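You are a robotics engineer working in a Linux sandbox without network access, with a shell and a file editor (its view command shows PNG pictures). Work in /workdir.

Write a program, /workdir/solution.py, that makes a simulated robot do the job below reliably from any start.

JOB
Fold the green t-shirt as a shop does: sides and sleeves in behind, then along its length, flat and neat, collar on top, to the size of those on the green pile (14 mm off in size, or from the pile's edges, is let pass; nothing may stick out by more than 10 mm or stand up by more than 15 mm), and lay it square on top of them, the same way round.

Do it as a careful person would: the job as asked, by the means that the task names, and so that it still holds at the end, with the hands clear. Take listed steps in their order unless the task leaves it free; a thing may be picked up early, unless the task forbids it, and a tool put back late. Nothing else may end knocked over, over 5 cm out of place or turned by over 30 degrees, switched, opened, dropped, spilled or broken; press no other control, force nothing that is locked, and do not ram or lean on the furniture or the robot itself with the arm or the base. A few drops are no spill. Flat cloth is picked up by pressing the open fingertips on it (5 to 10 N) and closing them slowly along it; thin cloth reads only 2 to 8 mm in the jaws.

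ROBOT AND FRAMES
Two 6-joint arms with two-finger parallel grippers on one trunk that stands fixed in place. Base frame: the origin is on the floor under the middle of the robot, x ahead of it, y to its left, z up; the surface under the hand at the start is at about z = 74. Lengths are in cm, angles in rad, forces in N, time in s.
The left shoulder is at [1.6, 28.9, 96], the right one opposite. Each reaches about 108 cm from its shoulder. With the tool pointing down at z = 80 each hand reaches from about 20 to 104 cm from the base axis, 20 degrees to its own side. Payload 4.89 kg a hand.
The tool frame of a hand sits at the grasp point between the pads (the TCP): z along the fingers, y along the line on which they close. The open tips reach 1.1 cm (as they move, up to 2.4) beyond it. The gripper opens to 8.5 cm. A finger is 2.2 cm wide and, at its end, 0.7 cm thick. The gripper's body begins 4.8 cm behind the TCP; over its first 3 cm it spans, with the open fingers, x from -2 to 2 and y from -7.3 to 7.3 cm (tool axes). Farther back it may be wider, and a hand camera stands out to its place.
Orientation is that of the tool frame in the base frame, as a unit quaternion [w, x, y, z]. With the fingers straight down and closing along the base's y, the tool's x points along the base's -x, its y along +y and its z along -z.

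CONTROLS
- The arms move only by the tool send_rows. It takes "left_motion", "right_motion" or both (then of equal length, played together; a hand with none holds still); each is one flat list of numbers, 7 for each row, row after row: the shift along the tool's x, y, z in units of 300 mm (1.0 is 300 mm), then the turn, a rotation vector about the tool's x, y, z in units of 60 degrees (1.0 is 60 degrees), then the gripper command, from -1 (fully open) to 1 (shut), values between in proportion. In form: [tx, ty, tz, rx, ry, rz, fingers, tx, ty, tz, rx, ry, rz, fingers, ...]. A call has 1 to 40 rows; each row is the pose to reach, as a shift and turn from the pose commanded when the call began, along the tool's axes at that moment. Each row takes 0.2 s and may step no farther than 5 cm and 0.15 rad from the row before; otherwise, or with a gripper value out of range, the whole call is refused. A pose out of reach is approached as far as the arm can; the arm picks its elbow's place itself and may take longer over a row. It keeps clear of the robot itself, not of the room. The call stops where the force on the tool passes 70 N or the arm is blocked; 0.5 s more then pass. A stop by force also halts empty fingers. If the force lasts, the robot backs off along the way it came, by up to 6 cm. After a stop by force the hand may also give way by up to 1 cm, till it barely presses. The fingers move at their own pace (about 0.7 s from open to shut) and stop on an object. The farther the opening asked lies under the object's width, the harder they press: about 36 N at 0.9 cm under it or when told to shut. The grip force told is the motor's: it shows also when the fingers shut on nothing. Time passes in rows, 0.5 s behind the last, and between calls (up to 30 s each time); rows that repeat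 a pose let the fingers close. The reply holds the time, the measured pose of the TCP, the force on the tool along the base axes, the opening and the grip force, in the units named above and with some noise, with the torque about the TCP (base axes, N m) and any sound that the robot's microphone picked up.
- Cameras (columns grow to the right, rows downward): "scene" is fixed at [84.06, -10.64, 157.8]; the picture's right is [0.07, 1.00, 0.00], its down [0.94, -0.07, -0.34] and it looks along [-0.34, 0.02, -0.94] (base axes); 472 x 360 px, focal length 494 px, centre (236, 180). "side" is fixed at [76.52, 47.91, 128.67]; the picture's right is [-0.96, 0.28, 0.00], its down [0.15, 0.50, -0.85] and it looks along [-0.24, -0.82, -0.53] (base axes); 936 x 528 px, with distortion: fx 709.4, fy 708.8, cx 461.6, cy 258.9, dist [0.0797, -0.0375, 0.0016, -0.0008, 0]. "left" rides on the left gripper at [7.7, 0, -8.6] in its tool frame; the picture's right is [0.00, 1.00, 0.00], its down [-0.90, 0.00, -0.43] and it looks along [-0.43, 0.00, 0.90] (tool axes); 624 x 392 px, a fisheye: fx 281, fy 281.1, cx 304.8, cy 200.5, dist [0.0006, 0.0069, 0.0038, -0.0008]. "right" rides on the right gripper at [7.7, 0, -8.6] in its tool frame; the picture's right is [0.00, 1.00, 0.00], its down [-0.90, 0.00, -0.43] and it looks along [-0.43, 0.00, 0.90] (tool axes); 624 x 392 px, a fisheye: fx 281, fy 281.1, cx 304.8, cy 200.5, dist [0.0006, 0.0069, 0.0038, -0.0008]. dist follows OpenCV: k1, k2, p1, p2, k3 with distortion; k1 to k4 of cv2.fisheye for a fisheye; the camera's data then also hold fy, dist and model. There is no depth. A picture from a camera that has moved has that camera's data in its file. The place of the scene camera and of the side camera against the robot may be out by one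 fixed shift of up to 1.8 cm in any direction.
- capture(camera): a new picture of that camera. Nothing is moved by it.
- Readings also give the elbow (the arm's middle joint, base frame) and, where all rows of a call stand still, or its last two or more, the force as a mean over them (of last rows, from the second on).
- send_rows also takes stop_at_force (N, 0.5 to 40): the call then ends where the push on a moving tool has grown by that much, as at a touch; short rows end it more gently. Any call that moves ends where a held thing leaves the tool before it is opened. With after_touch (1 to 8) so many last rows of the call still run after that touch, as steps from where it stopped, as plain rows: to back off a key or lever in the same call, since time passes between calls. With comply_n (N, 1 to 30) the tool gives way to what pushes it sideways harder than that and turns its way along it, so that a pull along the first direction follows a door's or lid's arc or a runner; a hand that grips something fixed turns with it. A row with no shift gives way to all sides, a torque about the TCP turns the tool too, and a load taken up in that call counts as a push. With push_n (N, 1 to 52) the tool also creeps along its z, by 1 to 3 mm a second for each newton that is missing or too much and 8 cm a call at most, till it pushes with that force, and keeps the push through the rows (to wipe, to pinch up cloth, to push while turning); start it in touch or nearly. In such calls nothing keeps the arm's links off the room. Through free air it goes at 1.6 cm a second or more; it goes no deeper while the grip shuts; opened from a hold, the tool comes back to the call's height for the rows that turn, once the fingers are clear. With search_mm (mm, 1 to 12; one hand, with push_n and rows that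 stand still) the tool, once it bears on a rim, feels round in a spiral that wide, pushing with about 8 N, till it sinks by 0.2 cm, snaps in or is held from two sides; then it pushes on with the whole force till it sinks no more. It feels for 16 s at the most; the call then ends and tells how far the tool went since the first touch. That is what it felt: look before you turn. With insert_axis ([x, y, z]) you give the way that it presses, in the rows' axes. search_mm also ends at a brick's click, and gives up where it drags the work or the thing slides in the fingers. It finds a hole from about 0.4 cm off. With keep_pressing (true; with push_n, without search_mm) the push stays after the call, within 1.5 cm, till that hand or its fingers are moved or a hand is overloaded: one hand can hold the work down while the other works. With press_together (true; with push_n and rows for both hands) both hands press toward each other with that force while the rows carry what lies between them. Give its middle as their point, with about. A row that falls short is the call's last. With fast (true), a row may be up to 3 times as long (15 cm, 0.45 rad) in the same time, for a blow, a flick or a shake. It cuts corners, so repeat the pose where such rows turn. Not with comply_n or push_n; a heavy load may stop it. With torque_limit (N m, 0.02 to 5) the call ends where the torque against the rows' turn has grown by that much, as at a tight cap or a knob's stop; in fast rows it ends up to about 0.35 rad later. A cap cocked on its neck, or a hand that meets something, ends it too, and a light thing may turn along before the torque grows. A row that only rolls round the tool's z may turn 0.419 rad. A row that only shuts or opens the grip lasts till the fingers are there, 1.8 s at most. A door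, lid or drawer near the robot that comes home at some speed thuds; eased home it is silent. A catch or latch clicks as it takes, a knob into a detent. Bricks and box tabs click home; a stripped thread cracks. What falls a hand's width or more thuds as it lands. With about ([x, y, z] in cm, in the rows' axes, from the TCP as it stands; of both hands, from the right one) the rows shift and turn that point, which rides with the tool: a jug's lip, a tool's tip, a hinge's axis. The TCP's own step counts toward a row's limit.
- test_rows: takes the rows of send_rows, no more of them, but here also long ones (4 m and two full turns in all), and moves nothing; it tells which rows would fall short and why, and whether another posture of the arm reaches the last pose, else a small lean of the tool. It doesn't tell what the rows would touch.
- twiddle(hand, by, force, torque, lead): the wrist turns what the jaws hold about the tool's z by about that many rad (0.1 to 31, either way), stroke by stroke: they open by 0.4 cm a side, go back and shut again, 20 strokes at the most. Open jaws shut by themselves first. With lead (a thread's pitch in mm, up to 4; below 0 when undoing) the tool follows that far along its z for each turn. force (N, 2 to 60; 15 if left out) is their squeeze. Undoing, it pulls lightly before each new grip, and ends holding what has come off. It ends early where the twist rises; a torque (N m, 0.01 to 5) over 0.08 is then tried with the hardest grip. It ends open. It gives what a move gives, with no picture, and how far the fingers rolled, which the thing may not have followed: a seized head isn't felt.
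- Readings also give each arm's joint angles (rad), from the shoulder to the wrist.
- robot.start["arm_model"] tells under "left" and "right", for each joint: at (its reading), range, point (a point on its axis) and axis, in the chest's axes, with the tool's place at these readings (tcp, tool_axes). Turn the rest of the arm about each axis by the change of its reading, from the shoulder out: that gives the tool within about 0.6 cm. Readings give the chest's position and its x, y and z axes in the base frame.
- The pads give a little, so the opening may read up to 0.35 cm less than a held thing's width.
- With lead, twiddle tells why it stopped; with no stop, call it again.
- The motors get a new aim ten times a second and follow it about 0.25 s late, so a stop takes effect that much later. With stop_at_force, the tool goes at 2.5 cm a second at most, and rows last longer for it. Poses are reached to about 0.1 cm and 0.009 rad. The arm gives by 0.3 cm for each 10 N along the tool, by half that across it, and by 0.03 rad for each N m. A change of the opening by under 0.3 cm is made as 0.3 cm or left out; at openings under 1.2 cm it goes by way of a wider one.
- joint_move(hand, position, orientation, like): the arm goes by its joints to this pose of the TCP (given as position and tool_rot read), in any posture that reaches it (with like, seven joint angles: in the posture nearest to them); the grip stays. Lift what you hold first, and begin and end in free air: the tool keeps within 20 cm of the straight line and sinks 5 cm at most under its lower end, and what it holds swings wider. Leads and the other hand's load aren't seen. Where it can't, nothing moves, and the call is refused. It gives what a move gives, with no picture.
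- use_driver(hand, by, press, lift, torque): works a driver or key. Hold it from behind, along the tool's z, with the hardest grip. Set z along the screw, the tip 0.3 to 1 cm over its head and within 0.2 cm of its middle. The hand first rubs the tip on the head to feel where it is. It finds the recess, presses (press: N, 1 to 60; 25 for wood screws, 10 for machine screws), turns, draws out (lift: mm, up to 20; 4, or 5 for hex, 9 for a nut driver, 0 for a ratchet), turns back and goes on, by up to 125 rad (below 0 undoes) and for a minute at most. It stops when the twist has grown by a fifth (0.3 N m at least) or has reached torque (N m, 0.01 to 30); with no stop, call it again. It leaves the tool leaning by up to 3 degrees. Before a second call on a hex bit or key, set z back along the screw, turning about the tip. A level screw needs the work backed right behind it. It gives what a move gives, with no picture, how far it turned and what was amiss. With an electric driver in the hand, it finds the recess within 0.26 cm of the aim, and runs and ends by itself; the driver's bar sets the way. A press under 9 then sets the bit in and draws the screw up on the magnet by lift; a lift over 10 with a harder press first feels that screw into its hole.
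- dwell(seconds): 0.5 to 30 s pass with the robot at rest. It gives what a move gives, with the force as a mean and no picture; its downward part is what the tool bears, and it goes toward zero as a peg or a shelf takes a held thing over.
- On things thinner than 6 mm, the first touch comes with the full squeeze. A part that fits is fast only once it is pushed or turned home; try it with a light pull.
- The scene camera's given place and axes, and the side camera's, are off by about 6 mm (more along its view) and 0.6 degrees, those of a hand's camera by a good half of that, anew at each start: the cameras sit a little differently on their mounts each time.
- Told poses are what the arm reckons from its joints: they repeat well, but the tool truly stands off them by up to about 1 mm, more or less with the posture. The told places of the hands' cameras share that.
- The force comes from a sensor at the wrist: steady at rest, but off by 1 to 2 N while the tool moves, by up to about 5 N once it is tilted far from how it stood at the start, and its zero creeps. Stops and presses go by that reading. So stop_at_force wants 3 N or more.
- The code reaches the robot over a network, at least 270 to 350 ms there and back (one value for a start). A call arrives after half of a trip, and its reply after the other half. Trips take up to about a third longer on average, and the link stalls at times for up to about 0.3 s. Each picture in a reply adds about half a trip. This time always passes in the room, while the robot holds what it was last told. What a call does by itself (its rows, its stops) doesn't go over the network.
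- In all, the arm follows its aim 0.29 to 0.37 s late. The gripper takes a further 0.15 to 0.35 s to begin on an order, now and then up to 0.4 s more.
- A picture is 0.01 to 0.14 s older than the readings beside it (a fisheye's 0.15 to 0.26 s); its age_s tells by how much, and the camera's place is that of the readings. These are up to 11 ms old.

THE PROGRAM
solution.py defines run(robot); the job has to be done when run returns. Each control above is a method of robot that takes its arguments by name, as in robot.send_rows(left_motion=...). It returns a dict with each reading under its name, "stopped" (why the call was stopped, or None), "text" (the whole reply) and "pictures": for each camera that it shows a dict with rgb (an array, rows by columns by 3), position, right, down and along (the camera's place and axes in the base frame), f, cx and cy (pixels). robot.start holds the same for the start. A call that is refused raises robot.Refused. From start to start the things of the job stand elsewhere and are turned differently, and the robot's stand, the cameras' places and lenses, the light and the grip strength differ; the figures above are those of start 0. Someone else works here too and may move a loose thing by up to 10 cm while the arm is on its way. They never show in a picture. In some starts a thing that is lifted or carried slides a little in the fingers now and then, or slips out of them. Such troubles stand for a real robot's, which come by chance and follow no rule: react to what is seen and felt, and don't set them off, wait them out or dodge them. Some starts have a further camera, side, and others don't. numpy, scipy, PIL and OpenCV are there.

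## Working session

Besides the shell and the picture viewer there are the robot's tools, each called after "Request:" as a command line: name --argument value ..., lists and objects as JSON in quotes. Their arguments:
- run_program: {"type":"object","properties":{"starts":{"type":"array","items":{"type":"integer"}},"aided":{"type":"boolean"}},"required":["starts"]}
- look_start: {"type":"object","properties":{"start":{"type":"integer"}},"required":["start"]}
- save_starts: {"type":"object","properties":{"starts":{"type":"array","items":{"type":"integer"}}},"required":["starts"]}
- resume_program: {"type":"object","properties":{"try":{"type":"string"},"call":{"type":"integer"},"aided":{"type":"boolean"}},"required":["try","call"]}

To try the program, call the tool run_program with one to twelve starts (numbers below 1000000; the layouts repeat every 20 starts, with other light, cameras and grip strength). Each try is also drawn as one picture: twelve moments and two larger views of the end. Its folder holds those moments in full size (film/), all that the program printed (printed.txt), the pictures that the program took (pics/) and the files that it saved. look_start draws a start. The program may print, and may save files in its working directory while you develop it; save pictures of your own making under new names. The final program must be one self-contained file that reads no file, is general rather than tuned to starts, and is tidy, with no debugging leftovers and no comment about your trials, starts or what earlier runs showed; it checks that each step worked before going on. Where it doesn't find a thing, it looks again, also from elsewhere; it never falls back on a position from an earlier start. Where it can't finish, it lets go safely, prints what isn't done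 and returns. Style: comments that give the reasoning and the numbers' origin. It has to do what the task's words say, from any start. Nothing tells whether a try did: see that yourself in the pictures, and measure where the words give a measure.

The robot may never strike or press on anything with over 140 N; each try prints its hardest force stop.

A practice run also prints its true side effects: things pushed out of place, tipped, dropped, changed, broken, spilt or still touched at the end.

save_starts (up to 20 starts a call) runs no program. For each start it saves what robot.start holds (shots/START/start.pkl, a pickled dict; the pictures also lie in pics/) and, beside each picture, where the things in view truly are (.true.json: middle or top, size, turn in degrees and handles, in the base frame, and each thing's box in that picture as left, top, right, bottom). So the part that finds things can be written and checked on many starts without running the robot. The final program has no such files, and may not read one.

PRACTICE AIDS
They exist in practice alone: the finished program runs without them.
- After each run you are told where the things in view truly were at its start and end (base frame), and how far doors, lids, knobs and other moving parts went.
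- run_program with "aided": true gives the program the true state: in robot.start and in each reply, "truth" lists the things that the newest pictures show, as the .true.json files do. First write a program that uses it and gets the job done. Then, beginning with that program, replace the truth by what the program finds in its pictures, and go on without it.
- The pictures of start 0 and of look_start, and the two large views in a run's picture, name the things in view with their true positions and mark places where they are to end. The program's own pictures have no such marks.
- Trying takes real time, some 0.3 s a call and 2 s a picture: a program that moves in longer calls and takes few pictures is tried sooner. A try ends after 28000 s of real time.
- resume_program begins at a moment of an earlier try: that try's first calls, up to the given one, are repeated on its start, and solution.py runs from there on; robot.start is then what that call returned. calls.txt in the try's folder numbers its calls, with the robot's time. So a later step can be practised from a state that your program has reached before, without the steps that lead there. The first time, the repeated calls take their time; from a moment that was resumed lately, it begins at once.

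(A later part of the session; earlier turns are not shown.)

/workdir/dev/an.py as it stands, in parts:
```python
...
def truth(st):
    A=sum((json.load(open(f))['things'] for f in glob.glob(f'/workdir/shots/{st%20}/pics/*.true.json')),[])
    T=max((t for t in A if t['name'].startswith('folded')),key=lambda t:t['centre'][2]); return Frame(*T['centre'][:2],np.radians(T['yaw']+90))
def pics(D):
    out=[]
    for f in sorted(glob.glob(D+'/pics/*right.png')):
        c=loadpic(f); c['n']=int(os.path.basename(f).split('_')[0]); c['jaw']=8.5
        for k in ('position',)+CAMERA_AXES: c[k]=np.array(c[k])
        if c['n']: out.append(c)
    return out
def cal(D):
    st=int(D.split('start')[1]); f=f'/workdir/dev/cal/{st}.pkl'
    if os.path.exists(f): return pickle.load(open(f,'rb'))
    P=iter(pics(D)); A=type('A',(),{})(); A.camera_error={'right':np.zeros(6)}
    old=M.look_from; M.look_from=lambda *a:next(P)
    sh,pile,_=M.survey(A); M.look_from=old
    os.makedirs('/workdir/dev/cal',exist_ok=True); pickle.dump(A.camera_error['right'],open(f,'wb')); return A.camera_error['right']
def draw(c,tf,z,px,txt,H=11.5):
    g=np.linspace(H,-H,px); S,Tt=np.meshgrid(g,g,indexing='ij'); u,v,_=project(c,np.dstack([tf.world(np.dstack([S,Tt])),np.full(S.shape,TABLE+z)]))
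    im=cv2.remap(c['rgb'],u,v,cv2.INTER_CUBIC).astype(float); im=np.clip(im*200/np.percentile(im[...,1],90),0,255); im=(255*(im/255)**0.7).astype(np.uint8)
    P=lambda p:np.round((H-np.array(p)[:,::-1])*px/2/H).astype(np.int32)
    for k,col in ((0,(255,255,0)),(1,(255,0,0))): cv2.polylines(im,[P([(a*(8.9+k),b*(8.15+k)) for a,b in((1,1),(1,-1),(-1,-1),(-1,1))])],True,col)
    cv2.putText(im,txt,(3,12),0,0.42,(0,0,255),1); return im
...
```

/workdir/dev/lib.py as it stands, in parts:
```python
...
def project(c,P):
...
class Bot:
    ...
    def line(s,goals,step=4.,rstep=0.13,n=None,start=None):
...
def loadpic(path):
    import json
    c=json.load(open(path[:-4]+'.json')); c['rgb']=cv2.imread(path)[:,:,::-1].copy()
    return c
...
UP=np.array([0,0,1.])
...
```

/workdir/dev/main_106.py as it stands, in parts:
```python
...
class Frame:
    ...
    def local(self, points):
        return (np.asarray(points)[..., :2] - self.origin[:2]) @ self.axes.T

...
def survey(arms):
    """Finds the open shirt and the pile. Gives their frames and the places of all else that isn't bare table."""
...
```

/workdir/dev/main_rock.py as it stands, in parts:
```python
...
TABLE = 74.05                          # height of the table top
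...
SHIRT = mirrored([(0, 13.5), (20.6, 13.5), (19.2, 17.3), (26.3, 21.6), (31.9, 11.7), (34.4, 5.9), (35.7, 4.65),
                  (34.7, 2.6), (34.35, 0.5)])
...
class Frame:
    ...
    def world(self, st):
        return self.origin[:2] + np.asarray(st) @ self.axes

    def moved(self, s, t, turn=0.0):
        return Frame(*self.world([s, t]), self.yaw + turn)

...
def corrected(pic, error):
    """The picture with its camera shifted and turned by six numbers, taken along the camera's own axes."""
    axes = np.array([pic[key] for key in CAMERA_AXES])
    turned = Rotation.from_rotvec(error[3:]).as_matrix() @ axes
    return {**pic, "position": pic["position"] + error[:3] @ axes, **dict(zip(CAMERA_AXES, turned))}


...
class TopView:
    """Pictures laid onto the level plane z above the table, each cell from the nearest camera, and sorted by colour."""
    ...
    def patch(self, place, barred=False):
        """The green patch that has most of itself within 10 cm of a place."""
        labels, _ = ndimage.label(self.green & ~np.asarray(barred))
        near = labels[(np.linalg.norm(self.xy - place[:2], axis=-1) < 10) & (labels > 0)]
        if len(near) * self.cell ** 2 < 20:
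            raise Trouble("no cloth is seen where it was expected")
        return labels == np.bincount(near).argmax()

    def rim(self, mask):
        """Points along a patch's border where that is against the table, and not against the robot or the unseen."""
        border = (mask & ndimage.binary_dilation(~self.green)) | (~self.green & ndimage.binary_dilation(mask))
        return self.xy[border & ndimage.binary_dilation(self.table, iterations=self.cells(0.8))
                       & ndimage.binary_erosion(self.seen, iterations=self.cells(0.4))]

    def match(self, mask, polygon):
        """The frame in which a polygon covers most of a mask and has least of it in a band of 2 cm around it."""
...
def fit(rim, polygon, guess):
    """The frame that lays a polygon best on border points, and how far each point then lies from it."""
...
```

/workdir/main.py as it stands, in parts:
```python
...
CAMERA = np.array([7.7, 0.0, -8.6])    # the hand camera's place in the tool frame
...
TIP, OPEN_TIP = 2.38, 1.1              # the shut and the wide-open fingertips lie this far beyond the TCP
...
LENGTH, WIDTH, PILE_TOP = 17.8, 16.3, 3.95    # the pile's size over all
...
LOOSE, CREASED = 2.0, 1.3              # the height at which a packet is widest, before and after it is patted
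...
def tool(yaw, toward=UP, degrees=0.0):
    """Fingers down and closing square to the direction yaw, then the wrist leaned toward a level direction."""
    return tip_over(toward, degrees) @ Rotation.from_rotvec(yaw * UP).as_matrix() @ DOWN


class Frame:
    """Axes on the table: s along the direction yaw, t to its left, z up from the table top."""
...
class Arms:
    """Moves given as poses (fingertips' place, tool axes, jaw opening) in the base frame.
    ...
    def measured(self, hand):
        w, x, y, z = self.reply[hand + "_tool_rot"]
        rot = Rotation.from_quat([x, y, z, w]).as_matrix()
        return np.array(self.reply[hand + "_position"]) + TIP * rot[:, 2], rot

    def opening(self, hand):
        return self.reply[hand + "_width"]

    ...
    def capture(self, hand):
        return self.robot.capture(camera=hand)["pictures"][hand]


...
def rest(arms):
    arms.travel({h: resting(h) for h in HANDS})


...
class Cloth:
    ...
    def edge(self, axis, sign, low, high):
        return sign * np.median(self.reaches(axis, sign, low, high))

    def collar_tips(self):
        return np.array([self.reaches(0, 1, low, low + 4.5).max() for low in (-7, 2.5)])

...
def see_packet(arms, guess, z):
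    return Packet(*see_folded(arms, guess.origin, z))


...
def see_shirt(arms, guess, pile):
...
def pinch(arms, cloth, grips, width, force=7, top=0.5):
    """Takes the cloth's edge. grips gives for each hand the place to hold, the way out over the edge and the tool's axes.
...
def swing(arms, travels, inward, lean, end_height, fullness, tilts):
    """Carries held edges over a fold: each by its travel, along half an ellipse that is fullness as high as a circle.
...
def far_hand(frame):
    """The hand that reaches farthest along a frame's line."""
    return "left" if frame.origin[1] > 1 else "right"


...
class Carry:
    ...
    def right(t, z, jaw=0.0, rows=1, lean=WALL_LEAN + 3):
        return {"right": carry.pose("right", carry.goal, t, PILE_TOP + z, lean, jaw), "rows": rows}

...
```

```bash
cd /workdir && ls runs/108_start131/pics runs/109_start124/pics runs/107_start131/pics | grep png | tr '\n' ' '; tail -32 runs/108_start131/solution.py; cat dev/zs.py; cat dev/strip.py
```

```text
097_right.png 099_right.png 102_right.png 104_right.png 106_right.png 108_right.png 110_right.png 114_right.png 096_right.png 097_left.png 099_right.png 101_right.png 103_right.png 106_right.png 108_right.png 110_right.png 112_right.png 114_right.png 084_right.png 085_left.png 087_right.png 089_right.png 092_right.png 094_right.png 096_right.png 098_right.png 101_right.png 103_right.png           f"{beyond.max():+.1f} cm beyond the pile's.")
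    if faults:
        raise GiveUp(", and ".join(faults))


def run(robot):
    arms = Arms(robot)
    try:
        shirt, pile, others = survey(arms)
        pile = put_on_pile(arms, fold(arms, shirt, pile, others), pile)
        report(*square_up(arms, pile), pile)
    except (GiveUp, Trouble, robot.Refused) as reason:
        print("The shirt does not lie folded and square on the pile:", reason)
    finally:
        withdraw(arms)

CAM = np.array([-0.2176, 0.1471, 0.4006, 0.0012, -0.0050, -0.0018])
class Known:
    def __init__(s, x, y, yaw, width=0, length=0): s.frame, s.width, s.length = Frame(x, y, yaw), width, length
    def has_moved(s, *a, **k): return False
PACK = Known(0.0000, 0.0000, 0.0000, 0.0000, 0.0000); PILE = Known(58.6000, -36.1000, 0.1745)

def run(robot):
    arms = Arms(robot); arms.camera_error["right"] = CAM
    h = min(HANDS, key=lambda h: arms.pose[h][0][2]); o = HANDS[h == "left"]; d = unit(-SIDE[o] * np.pi / 2); way = unit(0)
    tip, rot, w = arms.pose[h]; arms.pose[h] = (tip - 0.4 * UP, rot, 0.0); print(tip, w, arms.reply[h + "_wrist_force"])
    arms.travel({o: (np.r_[tip[0] + 8, tip[1], TABLE + 11] - 24 * d, tool(-SIDE[o] * np.pi / 2, -d, 45), OPEN)}); arms.move({o: arms.pose[o], "rows": 2}); arms.capture(o); arms.capture(h)
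    travel = 22.5
    for f in np.arange(1, 9) / 8:
        late = max(0.0, (f - 0.3) / 0.7); height = 3 * f + (0.95 * travel / 2 + 0.5) * np.sin(f * np.pi)
        w = {h: (np.r_[tip[:2], TABLE + height] + way * travel * (1 - np.cos(f * np.pi)) / 2, tip_over(way, 45 * late) @ rot, 0.0)}
        arms.move(w, step=2); print(arms.opening(h), end=" "); arms.capture(o)
import sys,glob; sys.path.insert(0,'dev')
from lib import *
# zs.py cols size half regex x,y,z [x,y,z ...] : upright virtual views of the last run's pictures that match (points are used in turn, the last one repeats)
import re,os
cols=int(sys.argv[1]); S=int(sys.argv[2]); half=float(sys.argv[3])
R=sorted(glob.glob('runs/'+os.environ.get('R','')+'*'))[-1]
fs=[f for f in sorted(glob.glob(R+'/pics/*.png')) if re.search(sys.argv[4],os.path.basename(f))]
pts=sys.argv[5:]; ims=[]
for i,f in enumerate(fs):
    P=np.array(list(map(float,pts[min(i,len(pts)-1)].split(','))))
    c=loadpic(f); d=P-np.array(c['position']); d/=np.linalg.norm(d)
    up=UP if abs(d[2])<0.93 else u2(0)
    r_=np.cross(d,up); r_/=np.linalg.norm(r_); dn=np.cross(d,r_)
    g=np.linspace(-half,half,S); V,U=np.meshgrid(g,g,indexing='ij')
    uv=project(c,P+U[...,None]*r_+V[...,None]*dn).astype(np.float32)
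    im=cv2.remap(c['rgb'],uv[...,0],uv[...,1],cv2.INTER_CUBIC)
    im=(255*(im/255)**0.6).astype(np.uint8); cv2.putText(im,f.split('/')[-1],(4,14),0,0.45,(255,255,0)); ims.append(im)
while len(ims)%cols: ims.append(ims[0]*0)
cv2.imwrite('dev/s.png',np.vstack([np.hstack(ims[i:i+cols]) for i in range(0,len(ims),cols)])[:,:,::-1])
# strip.py rundir cols x0 x1 y0 y1 scale [regex]: crops of a run's pictures
import sys,glob,cv2,numpy as np
D=sys.argv[1]; n=int(sys.argv[2]); x0,x1,y0,y1=map(int,sys.argv[3:7]); k=float(sys.argv[7]); pat=sys.argv[8] if len(sys.argv)>8 else '*left.png'
ims=[]
for f in sorted(glob.glob(D+'/pics/'+pat)):
    im=cv2.imread(f)[y0:y1,x0:x1][::-1,::-1].astype(float); im=np.clip(im*215/np.percentile(im[...,1],95),0,255); im=(255*(im/255)**0.7).astype(np.uint8)
    im=cv2.resize(im,None,fx=k,fy=k,interpolation=cv2.INTER_CUBIC); cv2.putText(im,f.split('/')[-1][:3],(2,12),0,0.45,(0,0,255),1); ims.append(im)
while len(ims)%n: ims.append(ims[0]*0)
cv2.imwrite('dev/s.png',np.vstack([np.hstack(ims[i:i+n]) for i in range(0,len(ims),n)]))
```

```bash
cd /workdir && cat > dev/t20.py <<'EOF'
# side views of the swing, contrast enhanced: t20.py rundir y [px]
import sys,glob; sys.path.insert(0,'/workdir/dev')
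from lib import *
rows=[]; S=280
for a in sys.argv[1:]:
    R,y,x0=a.split(':'); y=float(y); x0=float(x0); fs=sorted(glob.glob('/workdir/runs/'+R+'*/pics/*right.png'))[-9:]; ims=[]
    for i in (0,2,3,4,5,6,7,8):
        f=i/8; P=np.array([x0+22.5*(1-np.cos(f*np.pi))/2,y,74.05+max(3,3*f+10*np.sin(f*np.pi))])
        c=loadpic(fs[i]); d=P-np.array(c['position']); d/=np.linalg.norm(d); r_=np.cross(d,UP); r_/=np.linalg.norm(r_); dn=np.cross(d,r_)
        g=np.linspace(-9,9,S); V,U=np.meshgrid(g,g,indexing='ij'); uv=project(c,P+U[...,None]*r_+V[...,None]*dn).astype(np.float32)
        im=cv2.remap(c['rgb'],uv[...,0],uv[...,1],cv2.INTER_CUBIC).astype(float); m=np.median(im[...,1][im[...,1]>1.25*im[...,0]]); ims.append((255*np.clip(im/m*.45,0,1)**.8).astype(np.uint8))
    rows+=[np.hstack(ims[:4]),np.hstack(ims[4:])]
cv2.imwrite('/workdir/dev/s.png',cv2.resize(np.vstack(rows),None,fx=1.2,fy=1.2)[:,:,::-1])
EOF
python3 dev/t20.py 108:7.7:44.6 109_start124:1.8:44.3
```

```text
(no output)
```

View /workdir/dev/s.png

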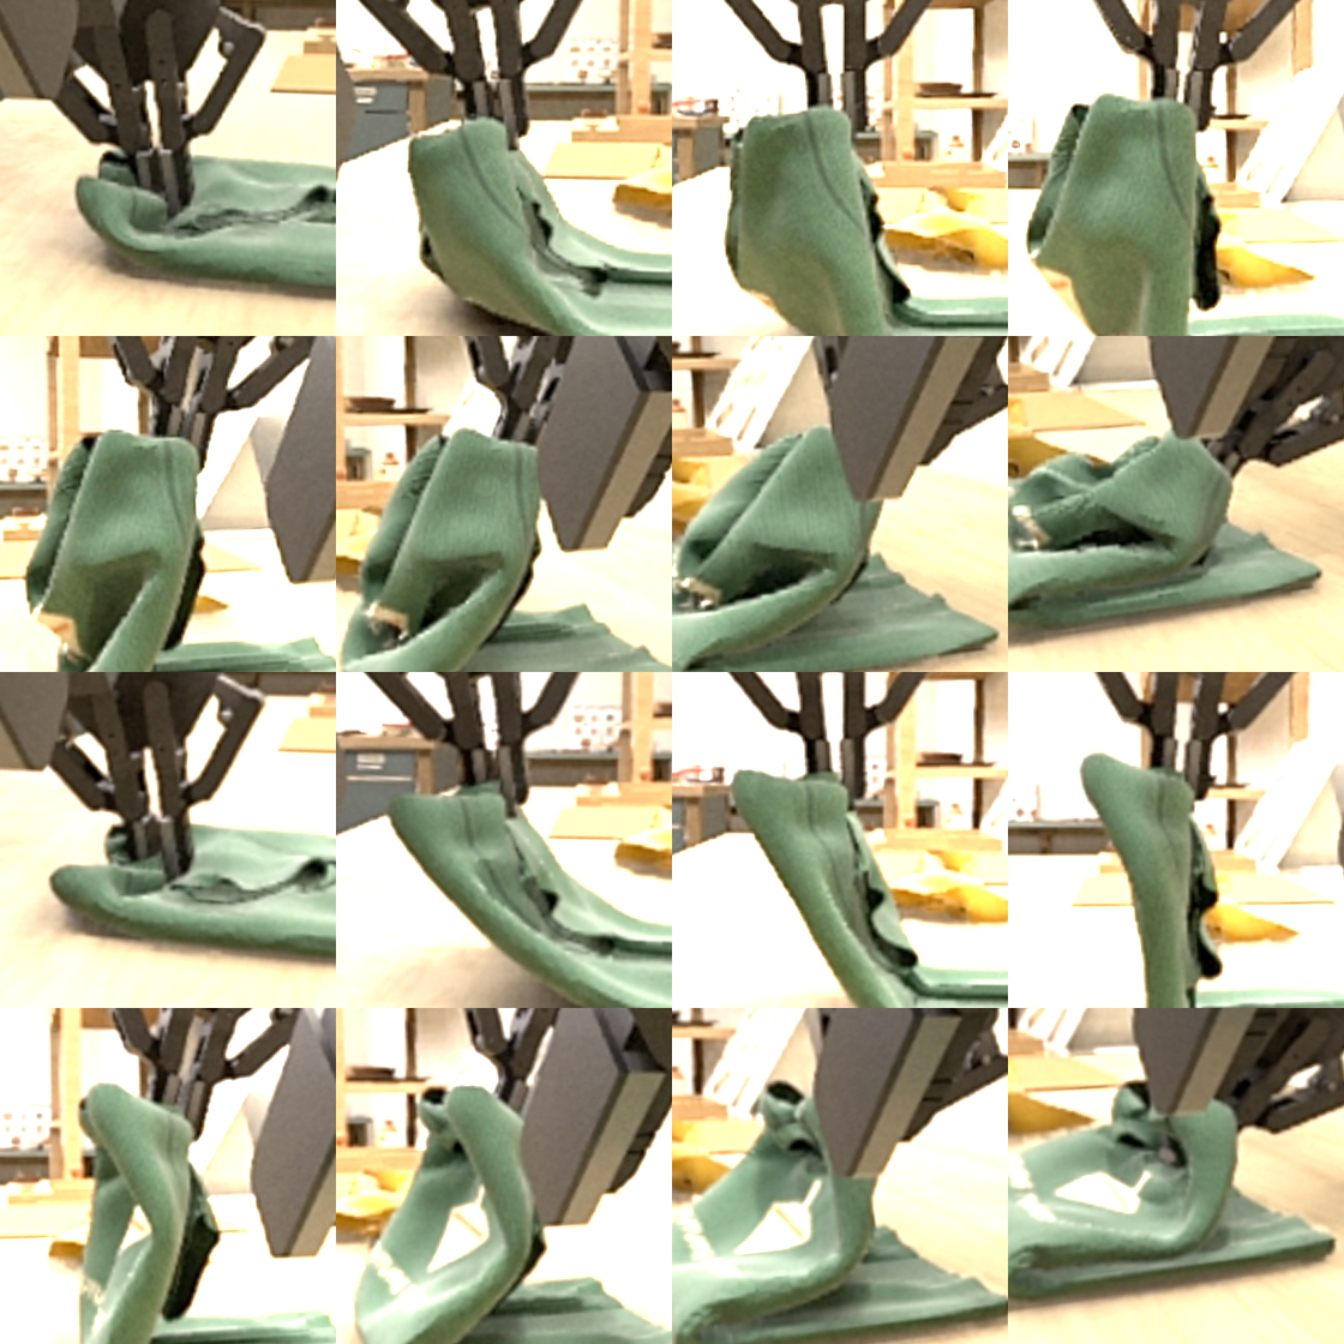

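```bash
cd /workdir; diff dev/main_106.py dev/main_rock.py; grep -n capture runs/088_start116/calls.txt | head -30 | cut -d' ' -f1 | tr '\n' ' '; ls runs/088_start116/pics/*.png | xargs -n1 basename | tr '\n' ' '; cat > dev/t21.py <<'EOF'
import sys; sys.path.insert(0,'/workdir/dev')
from an import *
D='/workdir/runs/088_start101'; e=cal(D); P=[corrected(c,e) for c in pics(D)[:5]]
V=TopView(P[2:4],(60,0),(32,34),.3,.125); sh=fit(V.rim(V.patch(np.array([60,0]))),SHIRT,V.match(V.patch(np.array([60,0])),SHIRT))[0]
tf=sh.moved(30,0); px=480; H=8; g=np.linspace(H,-H,px); S,Tt=np.meshgrid(g,g,indexing='ij'); out=[]
for c in P[2:4]:
    u,v,_=project(c,np.dstack([tf.world(np.dstack([S,Tt])),np.full(S.shape,TABLE+.3)])); im=cv2.remap(c['rgb'],u,v,cv2.INTER_CUBIC).astype(float); im=np.clip(im*130/np.median(im[...,1]),0,255).astype(np.uint8)
    for s in range(26,37): y=int((38-s)*30); cv2.line(im,(0,y),(30,y),(255,0,0)); cv2.putText(im,str(s),(32,y+4),0,.4,(255,0,0))
    out.append(im)
cv2.imwrite('/workdir/dev/s.png',np.hstack(out)[:,:,::-1])
EOF
python3 dev/t21.py
```

```text
618c618
< def pinch(arms, cloth, grips, width, force=7, top=0.5):
---
> def pinch(arms, cloth, grips, width, force=7, top=0.5, rock=0):
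622c622,623
<     so every layer is pushed up between the pads. top is the height from which the hand feels its way down.
---
>     so every layer is pushed up between the pads. top is the height from which the hand feels its way down, and rock
>     how much farther the wrist leans outward while the jaws close.
626a628,631
>     def closing(part, rows):
>         return {"rows": rows, **{h: (arms.pose[h][0] - out * part * (width / 2 - 0.15), tip_over(out, rock) @ arms.pose[h][1],
>                                      (1 - part) * width) for h, (_, out, _) in grips.items()}}
> 
633,634c638
<     shut = {h: (arms.pose[h][0] - out * (width / 2 - 0.15), arms.pose[h][1], 0.0) for h, (_, out, _) in grips.items()}
<     arms.move({**shut, "rows": 8}, {**shut, "rows": 2}, push_n=force)
---
>     arms.move(closing(0.5, 4), closing(1, 4), closing(1, 2), push_n=force)
705a710
> ROCK = 7
795c800
<     pinch(arms, strip, {hand: (frame(collar - 7.5, middle), frame.along, rot)}, 7.2, force=8, top=0.3)
---
>     pinch(arms, strip, {hand: (frame(collar - 7.5, middle), frame.along, rot)}, 7.2, force=8, top=0.3, rock=ROCK)
798c803
<     swing(arms, {hand: collar - hem - 12.85}, -frame.along, 45, 3, 0.95, {})
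---
>     swing(arms, {hand: collar - hem - 12.85}, -frame.along, 45 + ROCK, 3, 0.95, {})
3:3 6:6 9:9 12:12 15:15 18:18 19:19 28:28 36:36 39:39 40:40 49:49 52:52 53:53 62:62 66:66 74:74 84:84 110:110 113:113 117:117 118:118 124:124 131:131 156:156 000_left.png 000_right.png 000_scene.png 000_side.png 003_right.png 007_right.png 011_right.png 015_right.png 019_right.png 023_left.png 024_right.png 037_right.png 048_right.png 052_left.png 053_right.png 065_right.png 069_right.png 070_left.png 082_right.png 087_right.png 097_right.png 110_right.png 139_right.png 142_right.png 147_right.png 148_left.png 155_right.png 163_right.png 190_right.png 
```

View /workdir/dev/s.png

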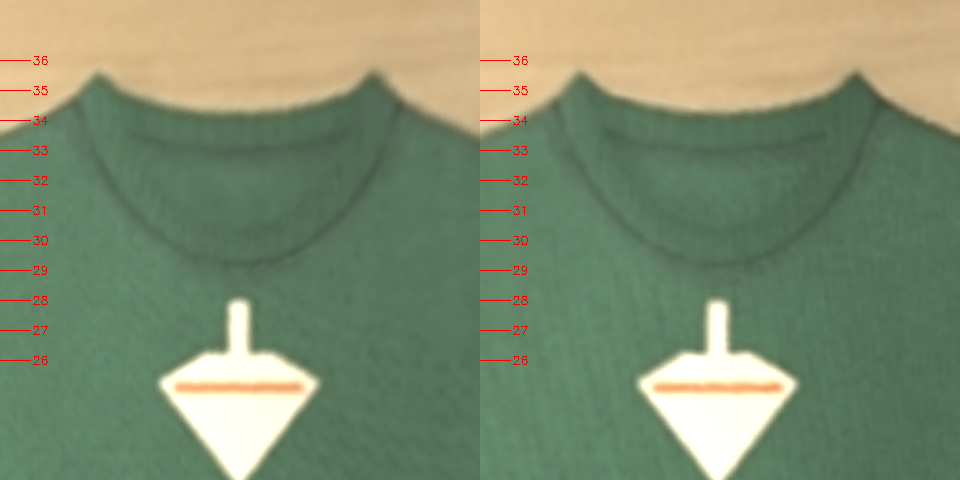

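```bash
cd /workdir && cat > dev/mkr3.py <<'EOF'
# mkr3.py "py-settings" tail...: resume build for several points at once (told apart by the robot's time)
import sys; sys.path.insert(0,'/workdir/dev')
from an import *
PTS=[('106_start131',61),('088_start103',52),('088_start109',52),('088_start116',61),('106_start124',61),('106_start135',61),('106_start133',61)]
T={}
for R,call in PTS:
    D='/workdir/runs/'+R; st=int(D.split('start')[1]); p=truth(st)
    e=cal(D) if st!=131 else np.array([-0.2176,0.1471,0.4006,0.0012,-0.0050,-0.0018])*0+cal(D)
    T[st]=(np.round(e,4).tolist(),np.round([*p.origin[:2],p.yaw],3).tolist(),json.load(open(D+'/pics/000_right.json'))['cx'])
s=open('/workdir/main.py').read()+f'''
KNOWN = {T!r}
{sys.argv[1]}
def setup(robot):
    arms = Arms(robot); cx = arms.capture("right")["cx"]; st = min(KNOWN, key=lambda k: abs(KNOWN[k][2] - cx))
    arms.camera_error["right"] = np.array(KNOWN[st][0]); print(st, round(KNOWN[st][2] - cx, 3), end=" ")
    return arms, Frame(*KNOWN[st][1])
'''
for t in sys.argv[2:]: s+=open(f'/workdir/dev/tail_{t}.py').read()
open('/workdir/solution.py','w').write(s); print({k:v[2] for k,v in T.items()})
EOF
cat > dev/tail_d.py <<'EOF'

_ch = check_held
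def check_held(arms, hands):
    print("jaws", [arms.opening(h) for h in hands], [float(round(arms.measured(h)[0][2] - TABLE, 2)) for h in hands], end=" "); _ch(arms, hands)
def fold_length(arms, strip):
    frame, hem, collar = strip.frame, strip.hem, strip.collar
    middle = (strip.edge(1, 1, collar - 12, collar - 3) + strip.edge(1, -1, collar - 12, collar - 3)) / 2
    hand, rot = far_hand(frame), tool(frame.yaw - np.pi / 2, frame.along, LEAN)
    rest(arms)
    pinch(arms, strip, {hand: (frame(collar - DEPTH, middle), frame.along, rot)}, WIDE, force=8, top=0.3)
    swing(arms, {hand: collar - hem - 2 * DEPTH + OVER}, -frame.along, 37 + LEAN, ENDZ, 0.95, {})
    return frame.moved(hem + LENGTH / 2 - 2.4, middle, np.pi)
def run(robot):
    arms, pile = setup(robot)
    tip, rot = arms.measured("right"); eye = tip - TIP * rot[:, 2] + rot @ CAMERA
    strip = see_shirt(arms, Frame(eye[0] + 11.25 + 18, eye[1], np.pi), pile)
    p = see_packet(arms, fold_length(arms, strip), LOOSE); print("%.1f x %.1f" % (p.length, p.width), p.collar_tips().round(1))
EOF
python3 dev/mkr3.py "DEPTH,WIDE,LEAN,OVER,ENDZ=8.6,8.1,6.5,2.15,3" d; for r in 088_start103 088_start109 088_start116 106_start131 106_start124 106_start135 106_start133; do echo $r $(grep capture runs/$r/calls.txt | cut -d' ' -f1 | sed -n 8,17p | tr '\n' ' '); done
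```

```text
{131: 304.8, 103: 304.8, 109: 304.8, 116: 304.8, 124: 304.8, 135: 304.8, 133: 304.8}
088_start103 28 31 32 41 44 45 54 58 66 69
088_start109 28 31 32 41 44 45 54 58 66 76
088_start116 28 36 39 40 49 52 53 62 66 74
106_start131 28 36 39 40 49 52 53 62 66 74
106_start124 28 31 32 41 44 45 54 58 66 91
106_start135 28 31 32 41 44 45 54 58 66 78
106_start133 28 31 32 41 44 45 54 58 66 78
```

```bash
cd /workdir && python3 - <<'EOF'
s=open('dev/mkr3.py').read()
s=s.replace("('088_start103',52),('088_start109',52)","('088_start103',53),('088_start109',53)").replace("('106_start124',61),('106_start135',61),('106_start133',61)","('106_start124',53),('106_start135',53),('106_start133',53)")
s=s.replace("json.load(open(D+'/pics/000_right.json'))['cx']","[float(l.split()[1]) for l in open(D+'/calls.txt') if l.split()[0]==str(call)][0]")
s=s.replace('cx = arms.capture("right")["cx"]','cx = robot.start["time_s"]')
open('dev/mkr3.py','w').write(s)
EOF
python3 dev/mkr3.py "DEPTH,WIDE,LEAN,OVER,ENDZ=8.6,8.1,6.5,2.15,3" d; for d in runs/088_* runs/106_*; do echo -n "$(basename $d | cut -c10-):$(grep capture $d/calls.txt | cut -d' ' -f1 | sed -n 9p) "; done
```

```text
{131: 136.5, 103: 120.1, 109: 123.9, 116: 134.1, 124: 118.3, 135: 120.5, 133: 121.4}
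100:31 101:31 102:31 103:31 105:31 107:31 109:31 112:31 114:31 116:36 120:31 122:31 124:31 126:31 128:31 130:31 131:36 133:31 135:31 137:31 138:31 139:31 
```

Request:
resume_program --try "106_start131" --call 61

```text
start 131: the program ran to its end; ended at 170 s after 15 calls; force stops 0; side effects: none; picture: runs/113_start131/film.png
truly, at the start (base frame, cm): green t-shirt middle [57.2, 0.2, 74.2], its own corners (two of the hem, then the upper outer ends) [[37.2, 10.9, 74.2], [41.1, -15.7, 74.4], [68.9, -19.2, 74.3], [62.8, 22.2, 74.3]], the middle of its top edge [73.1, 2.6, 74.2], 100% lying open; duster middle [61.2, 38.0, 75.8], its own corners [[58.7, 49.2, 74.5], [60.5, 39.5, 74.1], [70.2, 29.5, 74.8], [55.1, 40.9, 74.3]], 25% lying open; folded green t-shirt middle [58.6, -36.1, 77.0], turned -80.0 degrees; folded green t-shirt middle [58.3, -35.2, 75.0], turned -82.0 degrees
truly, at the end (base frame, cm): green t-shirt middle [64.0, 8.3, 75.3], its own corners (two of the hem, then the upper outer ends) [[71.5, 11.6, 75.0], [71.3, 5.4, 75.1], [65.9, 11.9, 75.9], [67.5, 4.8, 75.3]], the middle of its top edge [70.2, 9.0, 74.6], 28% lying open; duster middle [61.2, 38.0, 75.8], its own corners [[58.7, 49.2, 74.5], [60.5, 39.5, 74.1], [70.2, 29.5, 74.8], [55.1, 40.9, 74.3]], 25% lying open
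131 0.0 jaws [0.75] [0.41] 16.6 x 15.2 [8.  8.6]
```

Request:
resume_program --try "088_start109" --call 53

```text
start 109: the program ran to its end; ended at 156 s after 15 calls; force stops 0; side effects: none; picture: runs/114_start109/film.png
truly, at the start (base frame, cm): green t-shirt middle [68.9, 2.0, 74.2], its own corners (two of the hem, then the upper outer ends) [[49.9, 14.4, 74.2], [51.5, -12.5, 74.4], [78.8, -18.3, 74.3], [76.4, 23.4, 74.3]], the middle of its top edge [84.9, 3.0, 74.2], 100% lying open; duster middle [61.2, 38.1, 75.8], its own corners [[58.7, 49.2, 74.5], [60.5, 39.6, 74.1], [70.1, 29.6, 74.8], [55.1, 40.9, 74.3]], 25% lying open; folded green t-shirt middle [60.8, -38.2, 77.0], turned -58.0 degrees; folded green t-shirt middle [60.2, -38.0, 75.0], turned -60.0 degrees
truly, at the end (base frame, cm): green t-shirt middle [64.1, -0.2, 75.3], its own corners (two of the hem, then the upper outer ends) [[71.1, 2.5, 75.0], [71.2, -2.9, 74.9], [66.1, 3.7, 75.8], [67.7, -4.0, 75.3]], the middle of its top edge [72.7, 0.6, 74.7], 27% lying open; duster middle [61.2, 38.1, 75.8], its own corners [[58.7, 49.2, 74.5], [60.5, 39.6, 74.1], [70.1, 29.6, 74.8], [55.1, 40.9, 74.3]], 25% lying open
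109 0.0 jaws [0.72] [0.47] 17.3 x 15.2 [8.4 8.8]
```

Request:
resume_program --try "088_start103" --call 53

```text
start 103: the program ran to its end; ended at 152 s after 15 calls; force stops 0; side effects: none; picture: runs/115_start103/film.png
truly, at the start (base frame, cm): green t-shirt middle [67.7, 3.4, 74.2], its own corners (two of the hem, then the upper outer ends) [[49.3, 16.6, 74.2], [49.6, -10.3, 74.4], [76.7, -17.4, 74.3], [76.2, 24.4, 74.3]], the middle of its top edge [83.7, 3.6, 74.2], 100% lying open; folded green t-shirt middle [45.8, -27.3, 77.0], turned -73.0 degrees; folded green t-shirt middle [45.4, -26.5, 75.0], turned -75.0 degrees; duster middle [61.2, 38.0, 75.8], its own corners [[58.7, 49.2, 74.5], [60.5, 39.5, 74.1], [70.2, 29.5, 74.8], [55.1, 40.9, 74.3]], 25% lying open
truly, at the end (base frame, cm): green t-shirt middle [64.2, 7.5, 75.3], its own corners (two of the hem, then the upper outer ends) [[71.0, 10.2, 74.9], [71.0, 4.5, 75.0], [66.6, 11.3, 75.8], [67.6, 2.7, 75.4]], the middle of its top edge [73.3, 8.0, 74.2], 28% lying open; duster middle [61.2, 38.0, 75.8], its own corners [[58.7, 49.2, 74.5], [60.5, 39.5, 74.1], [70.2, 29.5, 74.8], [55.1, 40.9, 74.3]], 25% lying open
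103 0.0 jaws [0.65] [0.48] 17.6 x 15.1 [8.5 9.1]
```

```bash
cd /workdir && cat > dev/lastp.py <<'EOF'
# lastp.py px cols runs...: the last straight-down view of each run, collar up
import sys; sys.path.insert(0,'/workdir/dev')
from an import *
px=int(sys.argv[1]); n=int(sys.argv[2]); ims=[]
for r in sys.argv[3:]:
  for D in sorted(glob.glob('/workdir/runs/'+r+'*')):
    c=[c for c in pics(D) if c['along'][2]<-.99][-1]; z=c['position'][2]-TABLE-33
    im=draw(c,Frame(*c['position'][:2],0),z,px,os.path.basename(D)); ims.append(im)
while len(ims)%n: ims.append(ims[0]*0)
cv2.imwrite('/workdir/dev/s.png',np.vstack([np.hstack(ims[i:i+n]) for i in range(0,len(ims),n)])[:,:,::-1])
EOF
python3 dev/lastp.py 330 3 113 114 115
```

```text
(no output)
```

View /workdir/dev/s.png

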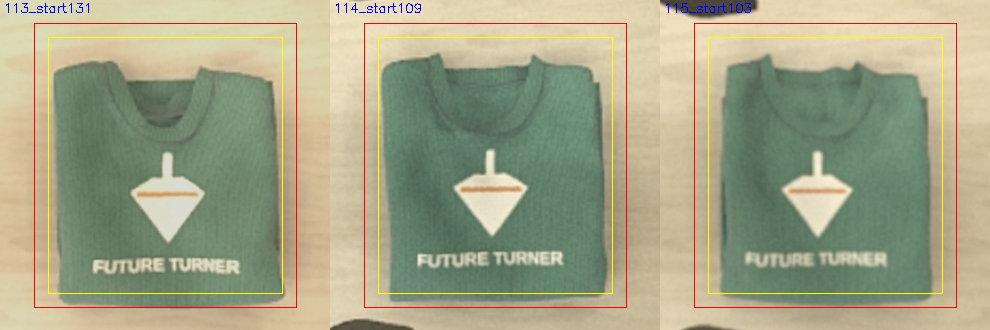

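```bash
cd /workdir; python3 dev/mkr3.py "DEPTH,WIDE,LEAN,OVER,ENDZ=8.15,7.6,7,2.15,3" d
```

```text
{131: 136.5, 103: 120.1, 109: 123.9, 116: 134.1, 124: 118.3, 135: 120.5, 133: 121.4}
```

Request:
resume_program --try "106_start131" --call 61

```text
start 131: the program ran to its end; ended at 169 s after 15 calls; force stops 0; side effects: none; picture: runs/116_start131/film.png
truly, at the start (base frame, cm): green t-shirt middle [57.2, 0.2, 74.2], its own corners (two of the hem, then the upper outer ends) [[37.2, 10.9, 74.2], [41.1, -15.7, 74.4], [68.9, -19.2, 74.3], [62.8, 22.2, 74.3]], the middle of its top edge [73.1, 2.6, 74.2], 100% lying open; duster middle [61.2, 38.0, 75.8], its own corners [[58.7, 49.2, 74.5], [60.5, 39.5, 74.1], [70.2, 29.5, 74.8], [55.1, 40.9, 74.3]], 25% lying open; folded green t-shirt middle [58.6, -36.1, 77.0], turned -80.0 degrees; folded green t-shirt middle [58.3, -35.2, 75.0], turned -82.0 degrees
truly, at the end (base frame, cm): green t-shirt middle [64.0, 8.4, 75.4], its own corners (two of the hem, then the upper outer ends) [[71.4, 11.6, 75.0], [71.2, 5.4, 75.2], [65.4, 11.7, 76.0], [67.4, 5.1, 75.1]], the middle of its top edge [70.3, 9.7, 74.6], 28% lying open; duster middle [61.2, 38.0, 75.8], its own corners [[58.7, 49.2, 74.5], [60.5, 39.5, 74.1], [70.2, 29.5, 74.8], [55.1, 40.9, 74.3]], 25% lying open
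131 0.0 jaws [0.72] [0.49] 16.7 x 15.1 [8.1 8.6]
```

Request:
resume_program --try "088_start109" --call 53

```text
start 109: the program ran to its end; ended at 157 s after 15 calls; force stops 0; side effects: none; picture: runs/117_start109/film.png
truly, at the start (base frame, cm): green t-shirt middle [68.9, 2.0, 74.2], its own corners (two of the hem, then the upper outer ends) [[49.9, 14.4, 74.2], [51.5, -12.5, 74.4], [78.8, -18.3, 74.3], [76.4, 23.4, 74.3]], the middle of its top edge [84.9, 3.0, 74.2], 100% lying open; duster middle [61.2, 38.1, 75.8], its own corners [[58.7, 49.2, 74.5], [60.5, 39.6, 74.1], [70.1, 29.6, 74.8], [55.1, 40.9, 74.3]], 25% lying open; folded green t-shirt middle [60.8, -38.2, 77.0], turned -58.0 degrees; folded green t-shirt middle [60.2, -38.0, 75.0], turned -60.0 degrees
truly, at the end (base frame, cm): green t-shirt middle [64.1, -0.4, 75.4], its own corners (two of the hem, then the upper outer ends) [[71.2, 2.4, 75.0], [71.3, -2.9, 75.0], [66.0, 3.5, 75.9], [68.1, -4.4, 75.3]], the middle of its top edge [72.5, 0.3, 74.4], 26% lying open; duster middle [61.2, 38.1, 75.8], its own corners [[58.7, 49.2, 74.5], [60.5, 39.6, 74.1], [70.1, 29.6, 74.8], [55.1, 40.9, 74.3]], 25% lying open
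109 0.0 jaws [0.64] [0.45] 17.5 x 15.1 [8.5 8.9]
```

Request:
resume_program --try "088_start103" --call 53

```text
start 103: the program ran to its end; ended at 153 s after 15 calls; force stops 0; side effects: none; picture: runs/118_start103/film.png
truly, at the start (base frame, cm): green t-shirt middle [67.7, 3.4, 74.2], its own corners (two of the hem, then the upper outer ends) [[49.3, 16.6, 74.2], [49.6, -10.3, 74.4], [76.7, -17.4, 74.3], [76.2, 24.4, 74.3]], the middle of its top edge [83.7, 3.6, 74.2], 100% lying open; folded green t-shirt middle [45.8, -27.3, 77.0], turned -73.0 degrees; folded green t-shirt middle [45.4, -26.5, 75.0], turned -75.0 degrees; duster middle [61.2, 38.0, 75.8], its own corners [[58.7, 49.2, 74.5], [60.5, 39.5, 74.1], [70.2, 29.5, 74.8], [55.1, 40.9, 74.3]], 25% lying open
truly, at the end (base frame, cm): green t-shirt middle [64.1, 7.4, 75.3], its own corners (two of the hem, then the upper outer ends) [[71.4, 10.2, 74.9], [71.3, 4.5, 75.0], [66.0, 11.1, 76.0], [66.9, 2.6, 75.4]], the middle of its top edge [72.7, 8.0, 74.8], 27% lying open; duster middle [61.2, 38.0, 75.8], its own corners [[58.7, 49.2, 74.5], [60.5, 39.5, 74.1], [70.2, 29.5, 74.8], [55.1, 40.9, 74.3]], 25% lying open
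103 0.0 jaws [0.55] [0.4] 17.0 x 15.1 [7.9 9.2]
```

```bash
cd /workdir && python3 dev/lastp.py 330 3 116_ 117 118
```

```text
(no output)
```

View /workdir/dev/s.png

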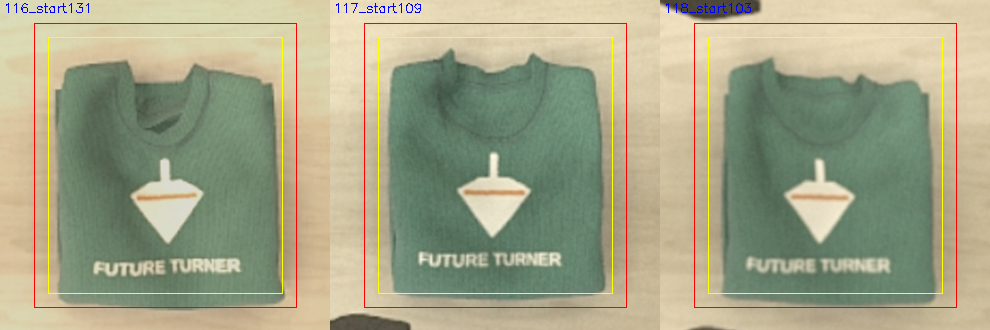

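```bash
cd /workdir && cat > dev/t22.py <<'EOF'
# error of the shirt frame that the flip used, against the truth
import sys,importlib; sys.path.insert(0,'/workdir/dev')
from an import *
import main_106 as O
def one(D):
    st=int(D.split('start')[1]); t=''
    A=sum((json.load(open(f))['things'] for f in glob.glob(f'/workdir/shots/{st%20}/pics/*.true.json')),[])
    T=[t for t in A if t['name']=='green t-shirt'][0]; k=[k for k in T if 'corner' in k][0]; C=np.array(T[k])[:,:2]
    hem=C[:2].mean(0); d=C[2:].mean(0)-hem; tf=Frame(*hem,np.arctan2(d[1],d[0]))
    for Mod in (O,M):
        P=iter(pics(D)); A=type('A',(),{})(); A.camera_error={'right':np.zeros(6)}
        Mod.look_from=lambda *a:next(P)
        sh,pile,oth=Mod.survey(A); e=A.camera_error['right']; Mod.look_from=lambda *a:corrected(next(P),e)
        s=Mod.see_shirt(A,sh,pile); f=s.frame
        t+='  L %+.2f %+.2f R %+.2f %+.2f'%(*(tf.local(f(27.75,15))-[27.75,15]),*(tf.local(f(27.75,-15))-[27.75,-15]))
        if Mod is O:
            s=Mod.see_shirt(A,Frame(72.5,[8,0][st not in(103,131)],np.pi),pile); u=' after %.1f'%(s.collar-s.hem)
    return '%d x%.0f yaw%+3.0f'%(st,hem[0],np.degrees(tf.yaw))+t+u
if __name__=='__main__':
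    import multiprocessing as mp
    for t in mp.Pool().imap(one,sorted(glob.glob('/workdir/runs/088*')+glob.glob('/workdir/runs/106*'))): print(t)
EOF
OMP_NUM_THREADS=1 python3 dev/t22.py; OMP_NUM_THREADS=1 python3 dev/an.py 106_start12,106_start133 230 6 a >/dev/null
```

```text
100 x72 yaw+95  L +4.17 -29.27 R -25.83 +0.78  L +4.17 -29.27 R -25.83 +0.78 after 27.6
101 x77 yaw+172  L -28.41 -30.03 R -28.51 +29.97  L -28.41 -30.03 R -28.51 +29.97 after 20.6
102 x65 yaw+96  L +4.44 -29.13 R -25.56 +0.81  L +4.44 -29.13 R -25.56 +0.81 after 29.1
103 x63 yaw+91  L +4.43 -29.07 R -25.57 +0.83  L +4.43 -29.07 R -25.57 +0.83 after 21.5
105 x69 yaw+171  L -28.37 -30.02 R -28.53 +29.98  L -28.37 -30.02 R -28.53 +29.98 after 28.3
107 x78 yaw+172  L -28.30 -29.98 R -28.37 +30.02  L -28.30 -29.98 R -28.37 +30.02 after 29.1
109 x65 yaw+93  L +4.37 -29.15 R -25.63 +0.78  L +4.37 -29.15 R -25.63 +0.78 after 29.0
112 x58 yaw+89  L +4.30 -29.15 R -25.70 +0.77  L +4.30 -29.15 R -25.70 +0.77 after 29.4
114 x64 yaw+92  L +4.30 -29.21 R -25.70 +0.81  L +4.31 -29.21 R -25.69 +0.80 after 28.9
116 x61 yaw+89  L +4.39 -29.34 R -25.61 +0.70  L +4.39 -29.34 R -25.61 +0.70 after 35.2
120 x72 yaw+95  L +4.28 -29.31 R -25.72 +0.76  L +4.29 -29.30 R -25.71 +0.76 after 20.5
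122 x65 yaw+96  L +4.45 -29.27 R -25.55 +0.70  L +4.45 -29.27 R -25.55 +0.70 after 29.5
124 x76 yaw+169  L -28.30 -30.11 R -28.45 +29.89  L -28.29 -30.12 R -28.45 +29.88 after 28.5
126 x76 yaw+178  L -28.51 -29.98 R -28.50 +30.02  L -28.51 -29.98 R -28.50 +30.02 after 27.9
128 x74 yaw+178  L -28.30 -30.00 R -28.44 +30.00  L -28.30 -30.00 R -28.44 +30.00 after 21.2
130 x54 yaw+93  L +4.42 -29.18 R -25.58 +0.76  L +4.42 -29.18 R -25.58 +0.76 after 20.7
131 x55 yaw+98  L +4.53 -29.29 R -25.47 +0.66  L +4.58 -29.28 R -25.42 +0.58 after 35.0
133 x70 yaw+96  L +4.40 -29.33 R -25.60 +0.74  L +4.40 -29.32 R -25.60 +0.74 after 20.7
135 x63 yaw+98  L +4.50 -29.12 R -25.50 +0.86  L +4.50 -29.11 R -25.50 +0.86 after 29.1
137 x59 yaw+92  L +4.39 -29.10 R -25.61 +0.84  L +4.39 -29.10 R -25.61 +0.84 after 28.5
138 x69 yaw+174  L -28.37 -29.99 R -28.54 +30.01  L -28.37 -29.99 R -28.54 +30.01 after 20.0
139 x56 yaw+92  L +4.37 -29.09 R -25.63 +0.90  L +4.37 -29.09 R -25.63 +0.90 after 19.6
```

View /workdir/dev/s.png

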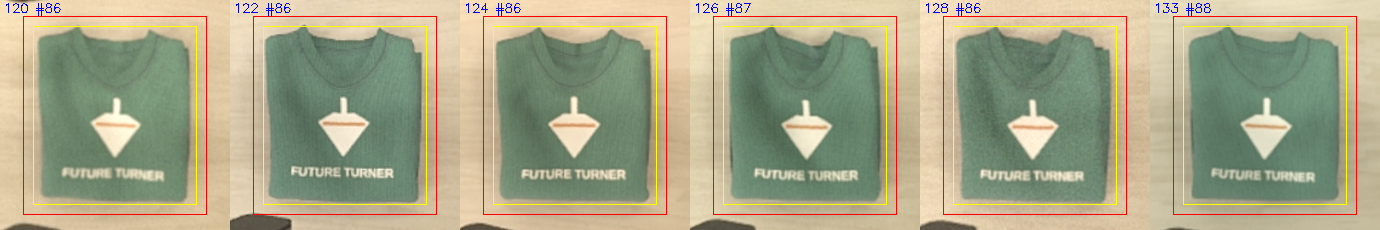

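```bash
cd /workdir && sed -i 's/C=np.array(T\[k\])\[:,:2\]/C=np.array(T[k])[:,:2]; C=C[np.argsort(C[:,0])]/; s/for Mod in (O,M)/for Mod in (O,)/; s/+t+u$/+t/' dev/t22.py && OMP_NUM_THREADS=1 python3 dev/t22.py
```

```text
100 x57 yaw +5  L -0.02 -0.22 R -0.00 -0.22
101 x50 yaw -8  L -0.14 +0.03 R -0.04 +0.03
102 x49 yaw +6  L -0.13 +0.02 R -0.05 +0.02
103 x49 yaw +1  L -0.16 -0.01 R -0.10 -0.01
105 x42 yaw -9  L -0.18 +0.02 R -0.02 +0.02
107 x51 yaw -8  L -0.26 -0.02 R -0.19 -0.02
109 x51 yaw +3  L -0.14 -0.07 R -0.05 -0.07
112 x45 yaw -1  L -0.13 -0.16 R -0.08 -0.16
114 x50 yaw +2  L -0.07 -0.07 R -0.02 -0.07
116 x48 yaw -1  L +0.04 -0.01 R +0.06 -0.01
120 x57 yaw +5  L +0.03 -0.10 R +0.02 -0.10
122 x49 yaw +6  L +0.01 +0.04 R +0.07 +0.04
124 x49 yaw-11  L -0.23 +0.11 R -0.07 +0.11
126 x49 yaw -2  L -0.06 -0.02 R -0.08 -0.02
128 x47 yaw -2  L -0.19 +0.00 R -0.04 +0.00
130 x40 yaw +3  L -0.10 -0.00 R +0.01 -0.00
131 x39 yaw +8  L +0.01 +0.11 R +0.10 +0.11
133 x55 yaw +6  L +0.05 -0.05 R -0.01 -0.05
135 x47 yaw +7  L -0.18 +0.06 R -0.13 +0.06
137 x45 yaw +2  L -0.14 -0.03 R -0.08 -0.03
138 x42 yaw -6  L -0.15 -0.01 R +0.02 -0.01
139 x42 yaw +2  L -0.16 -0.06 R -0.13 -0.06
```

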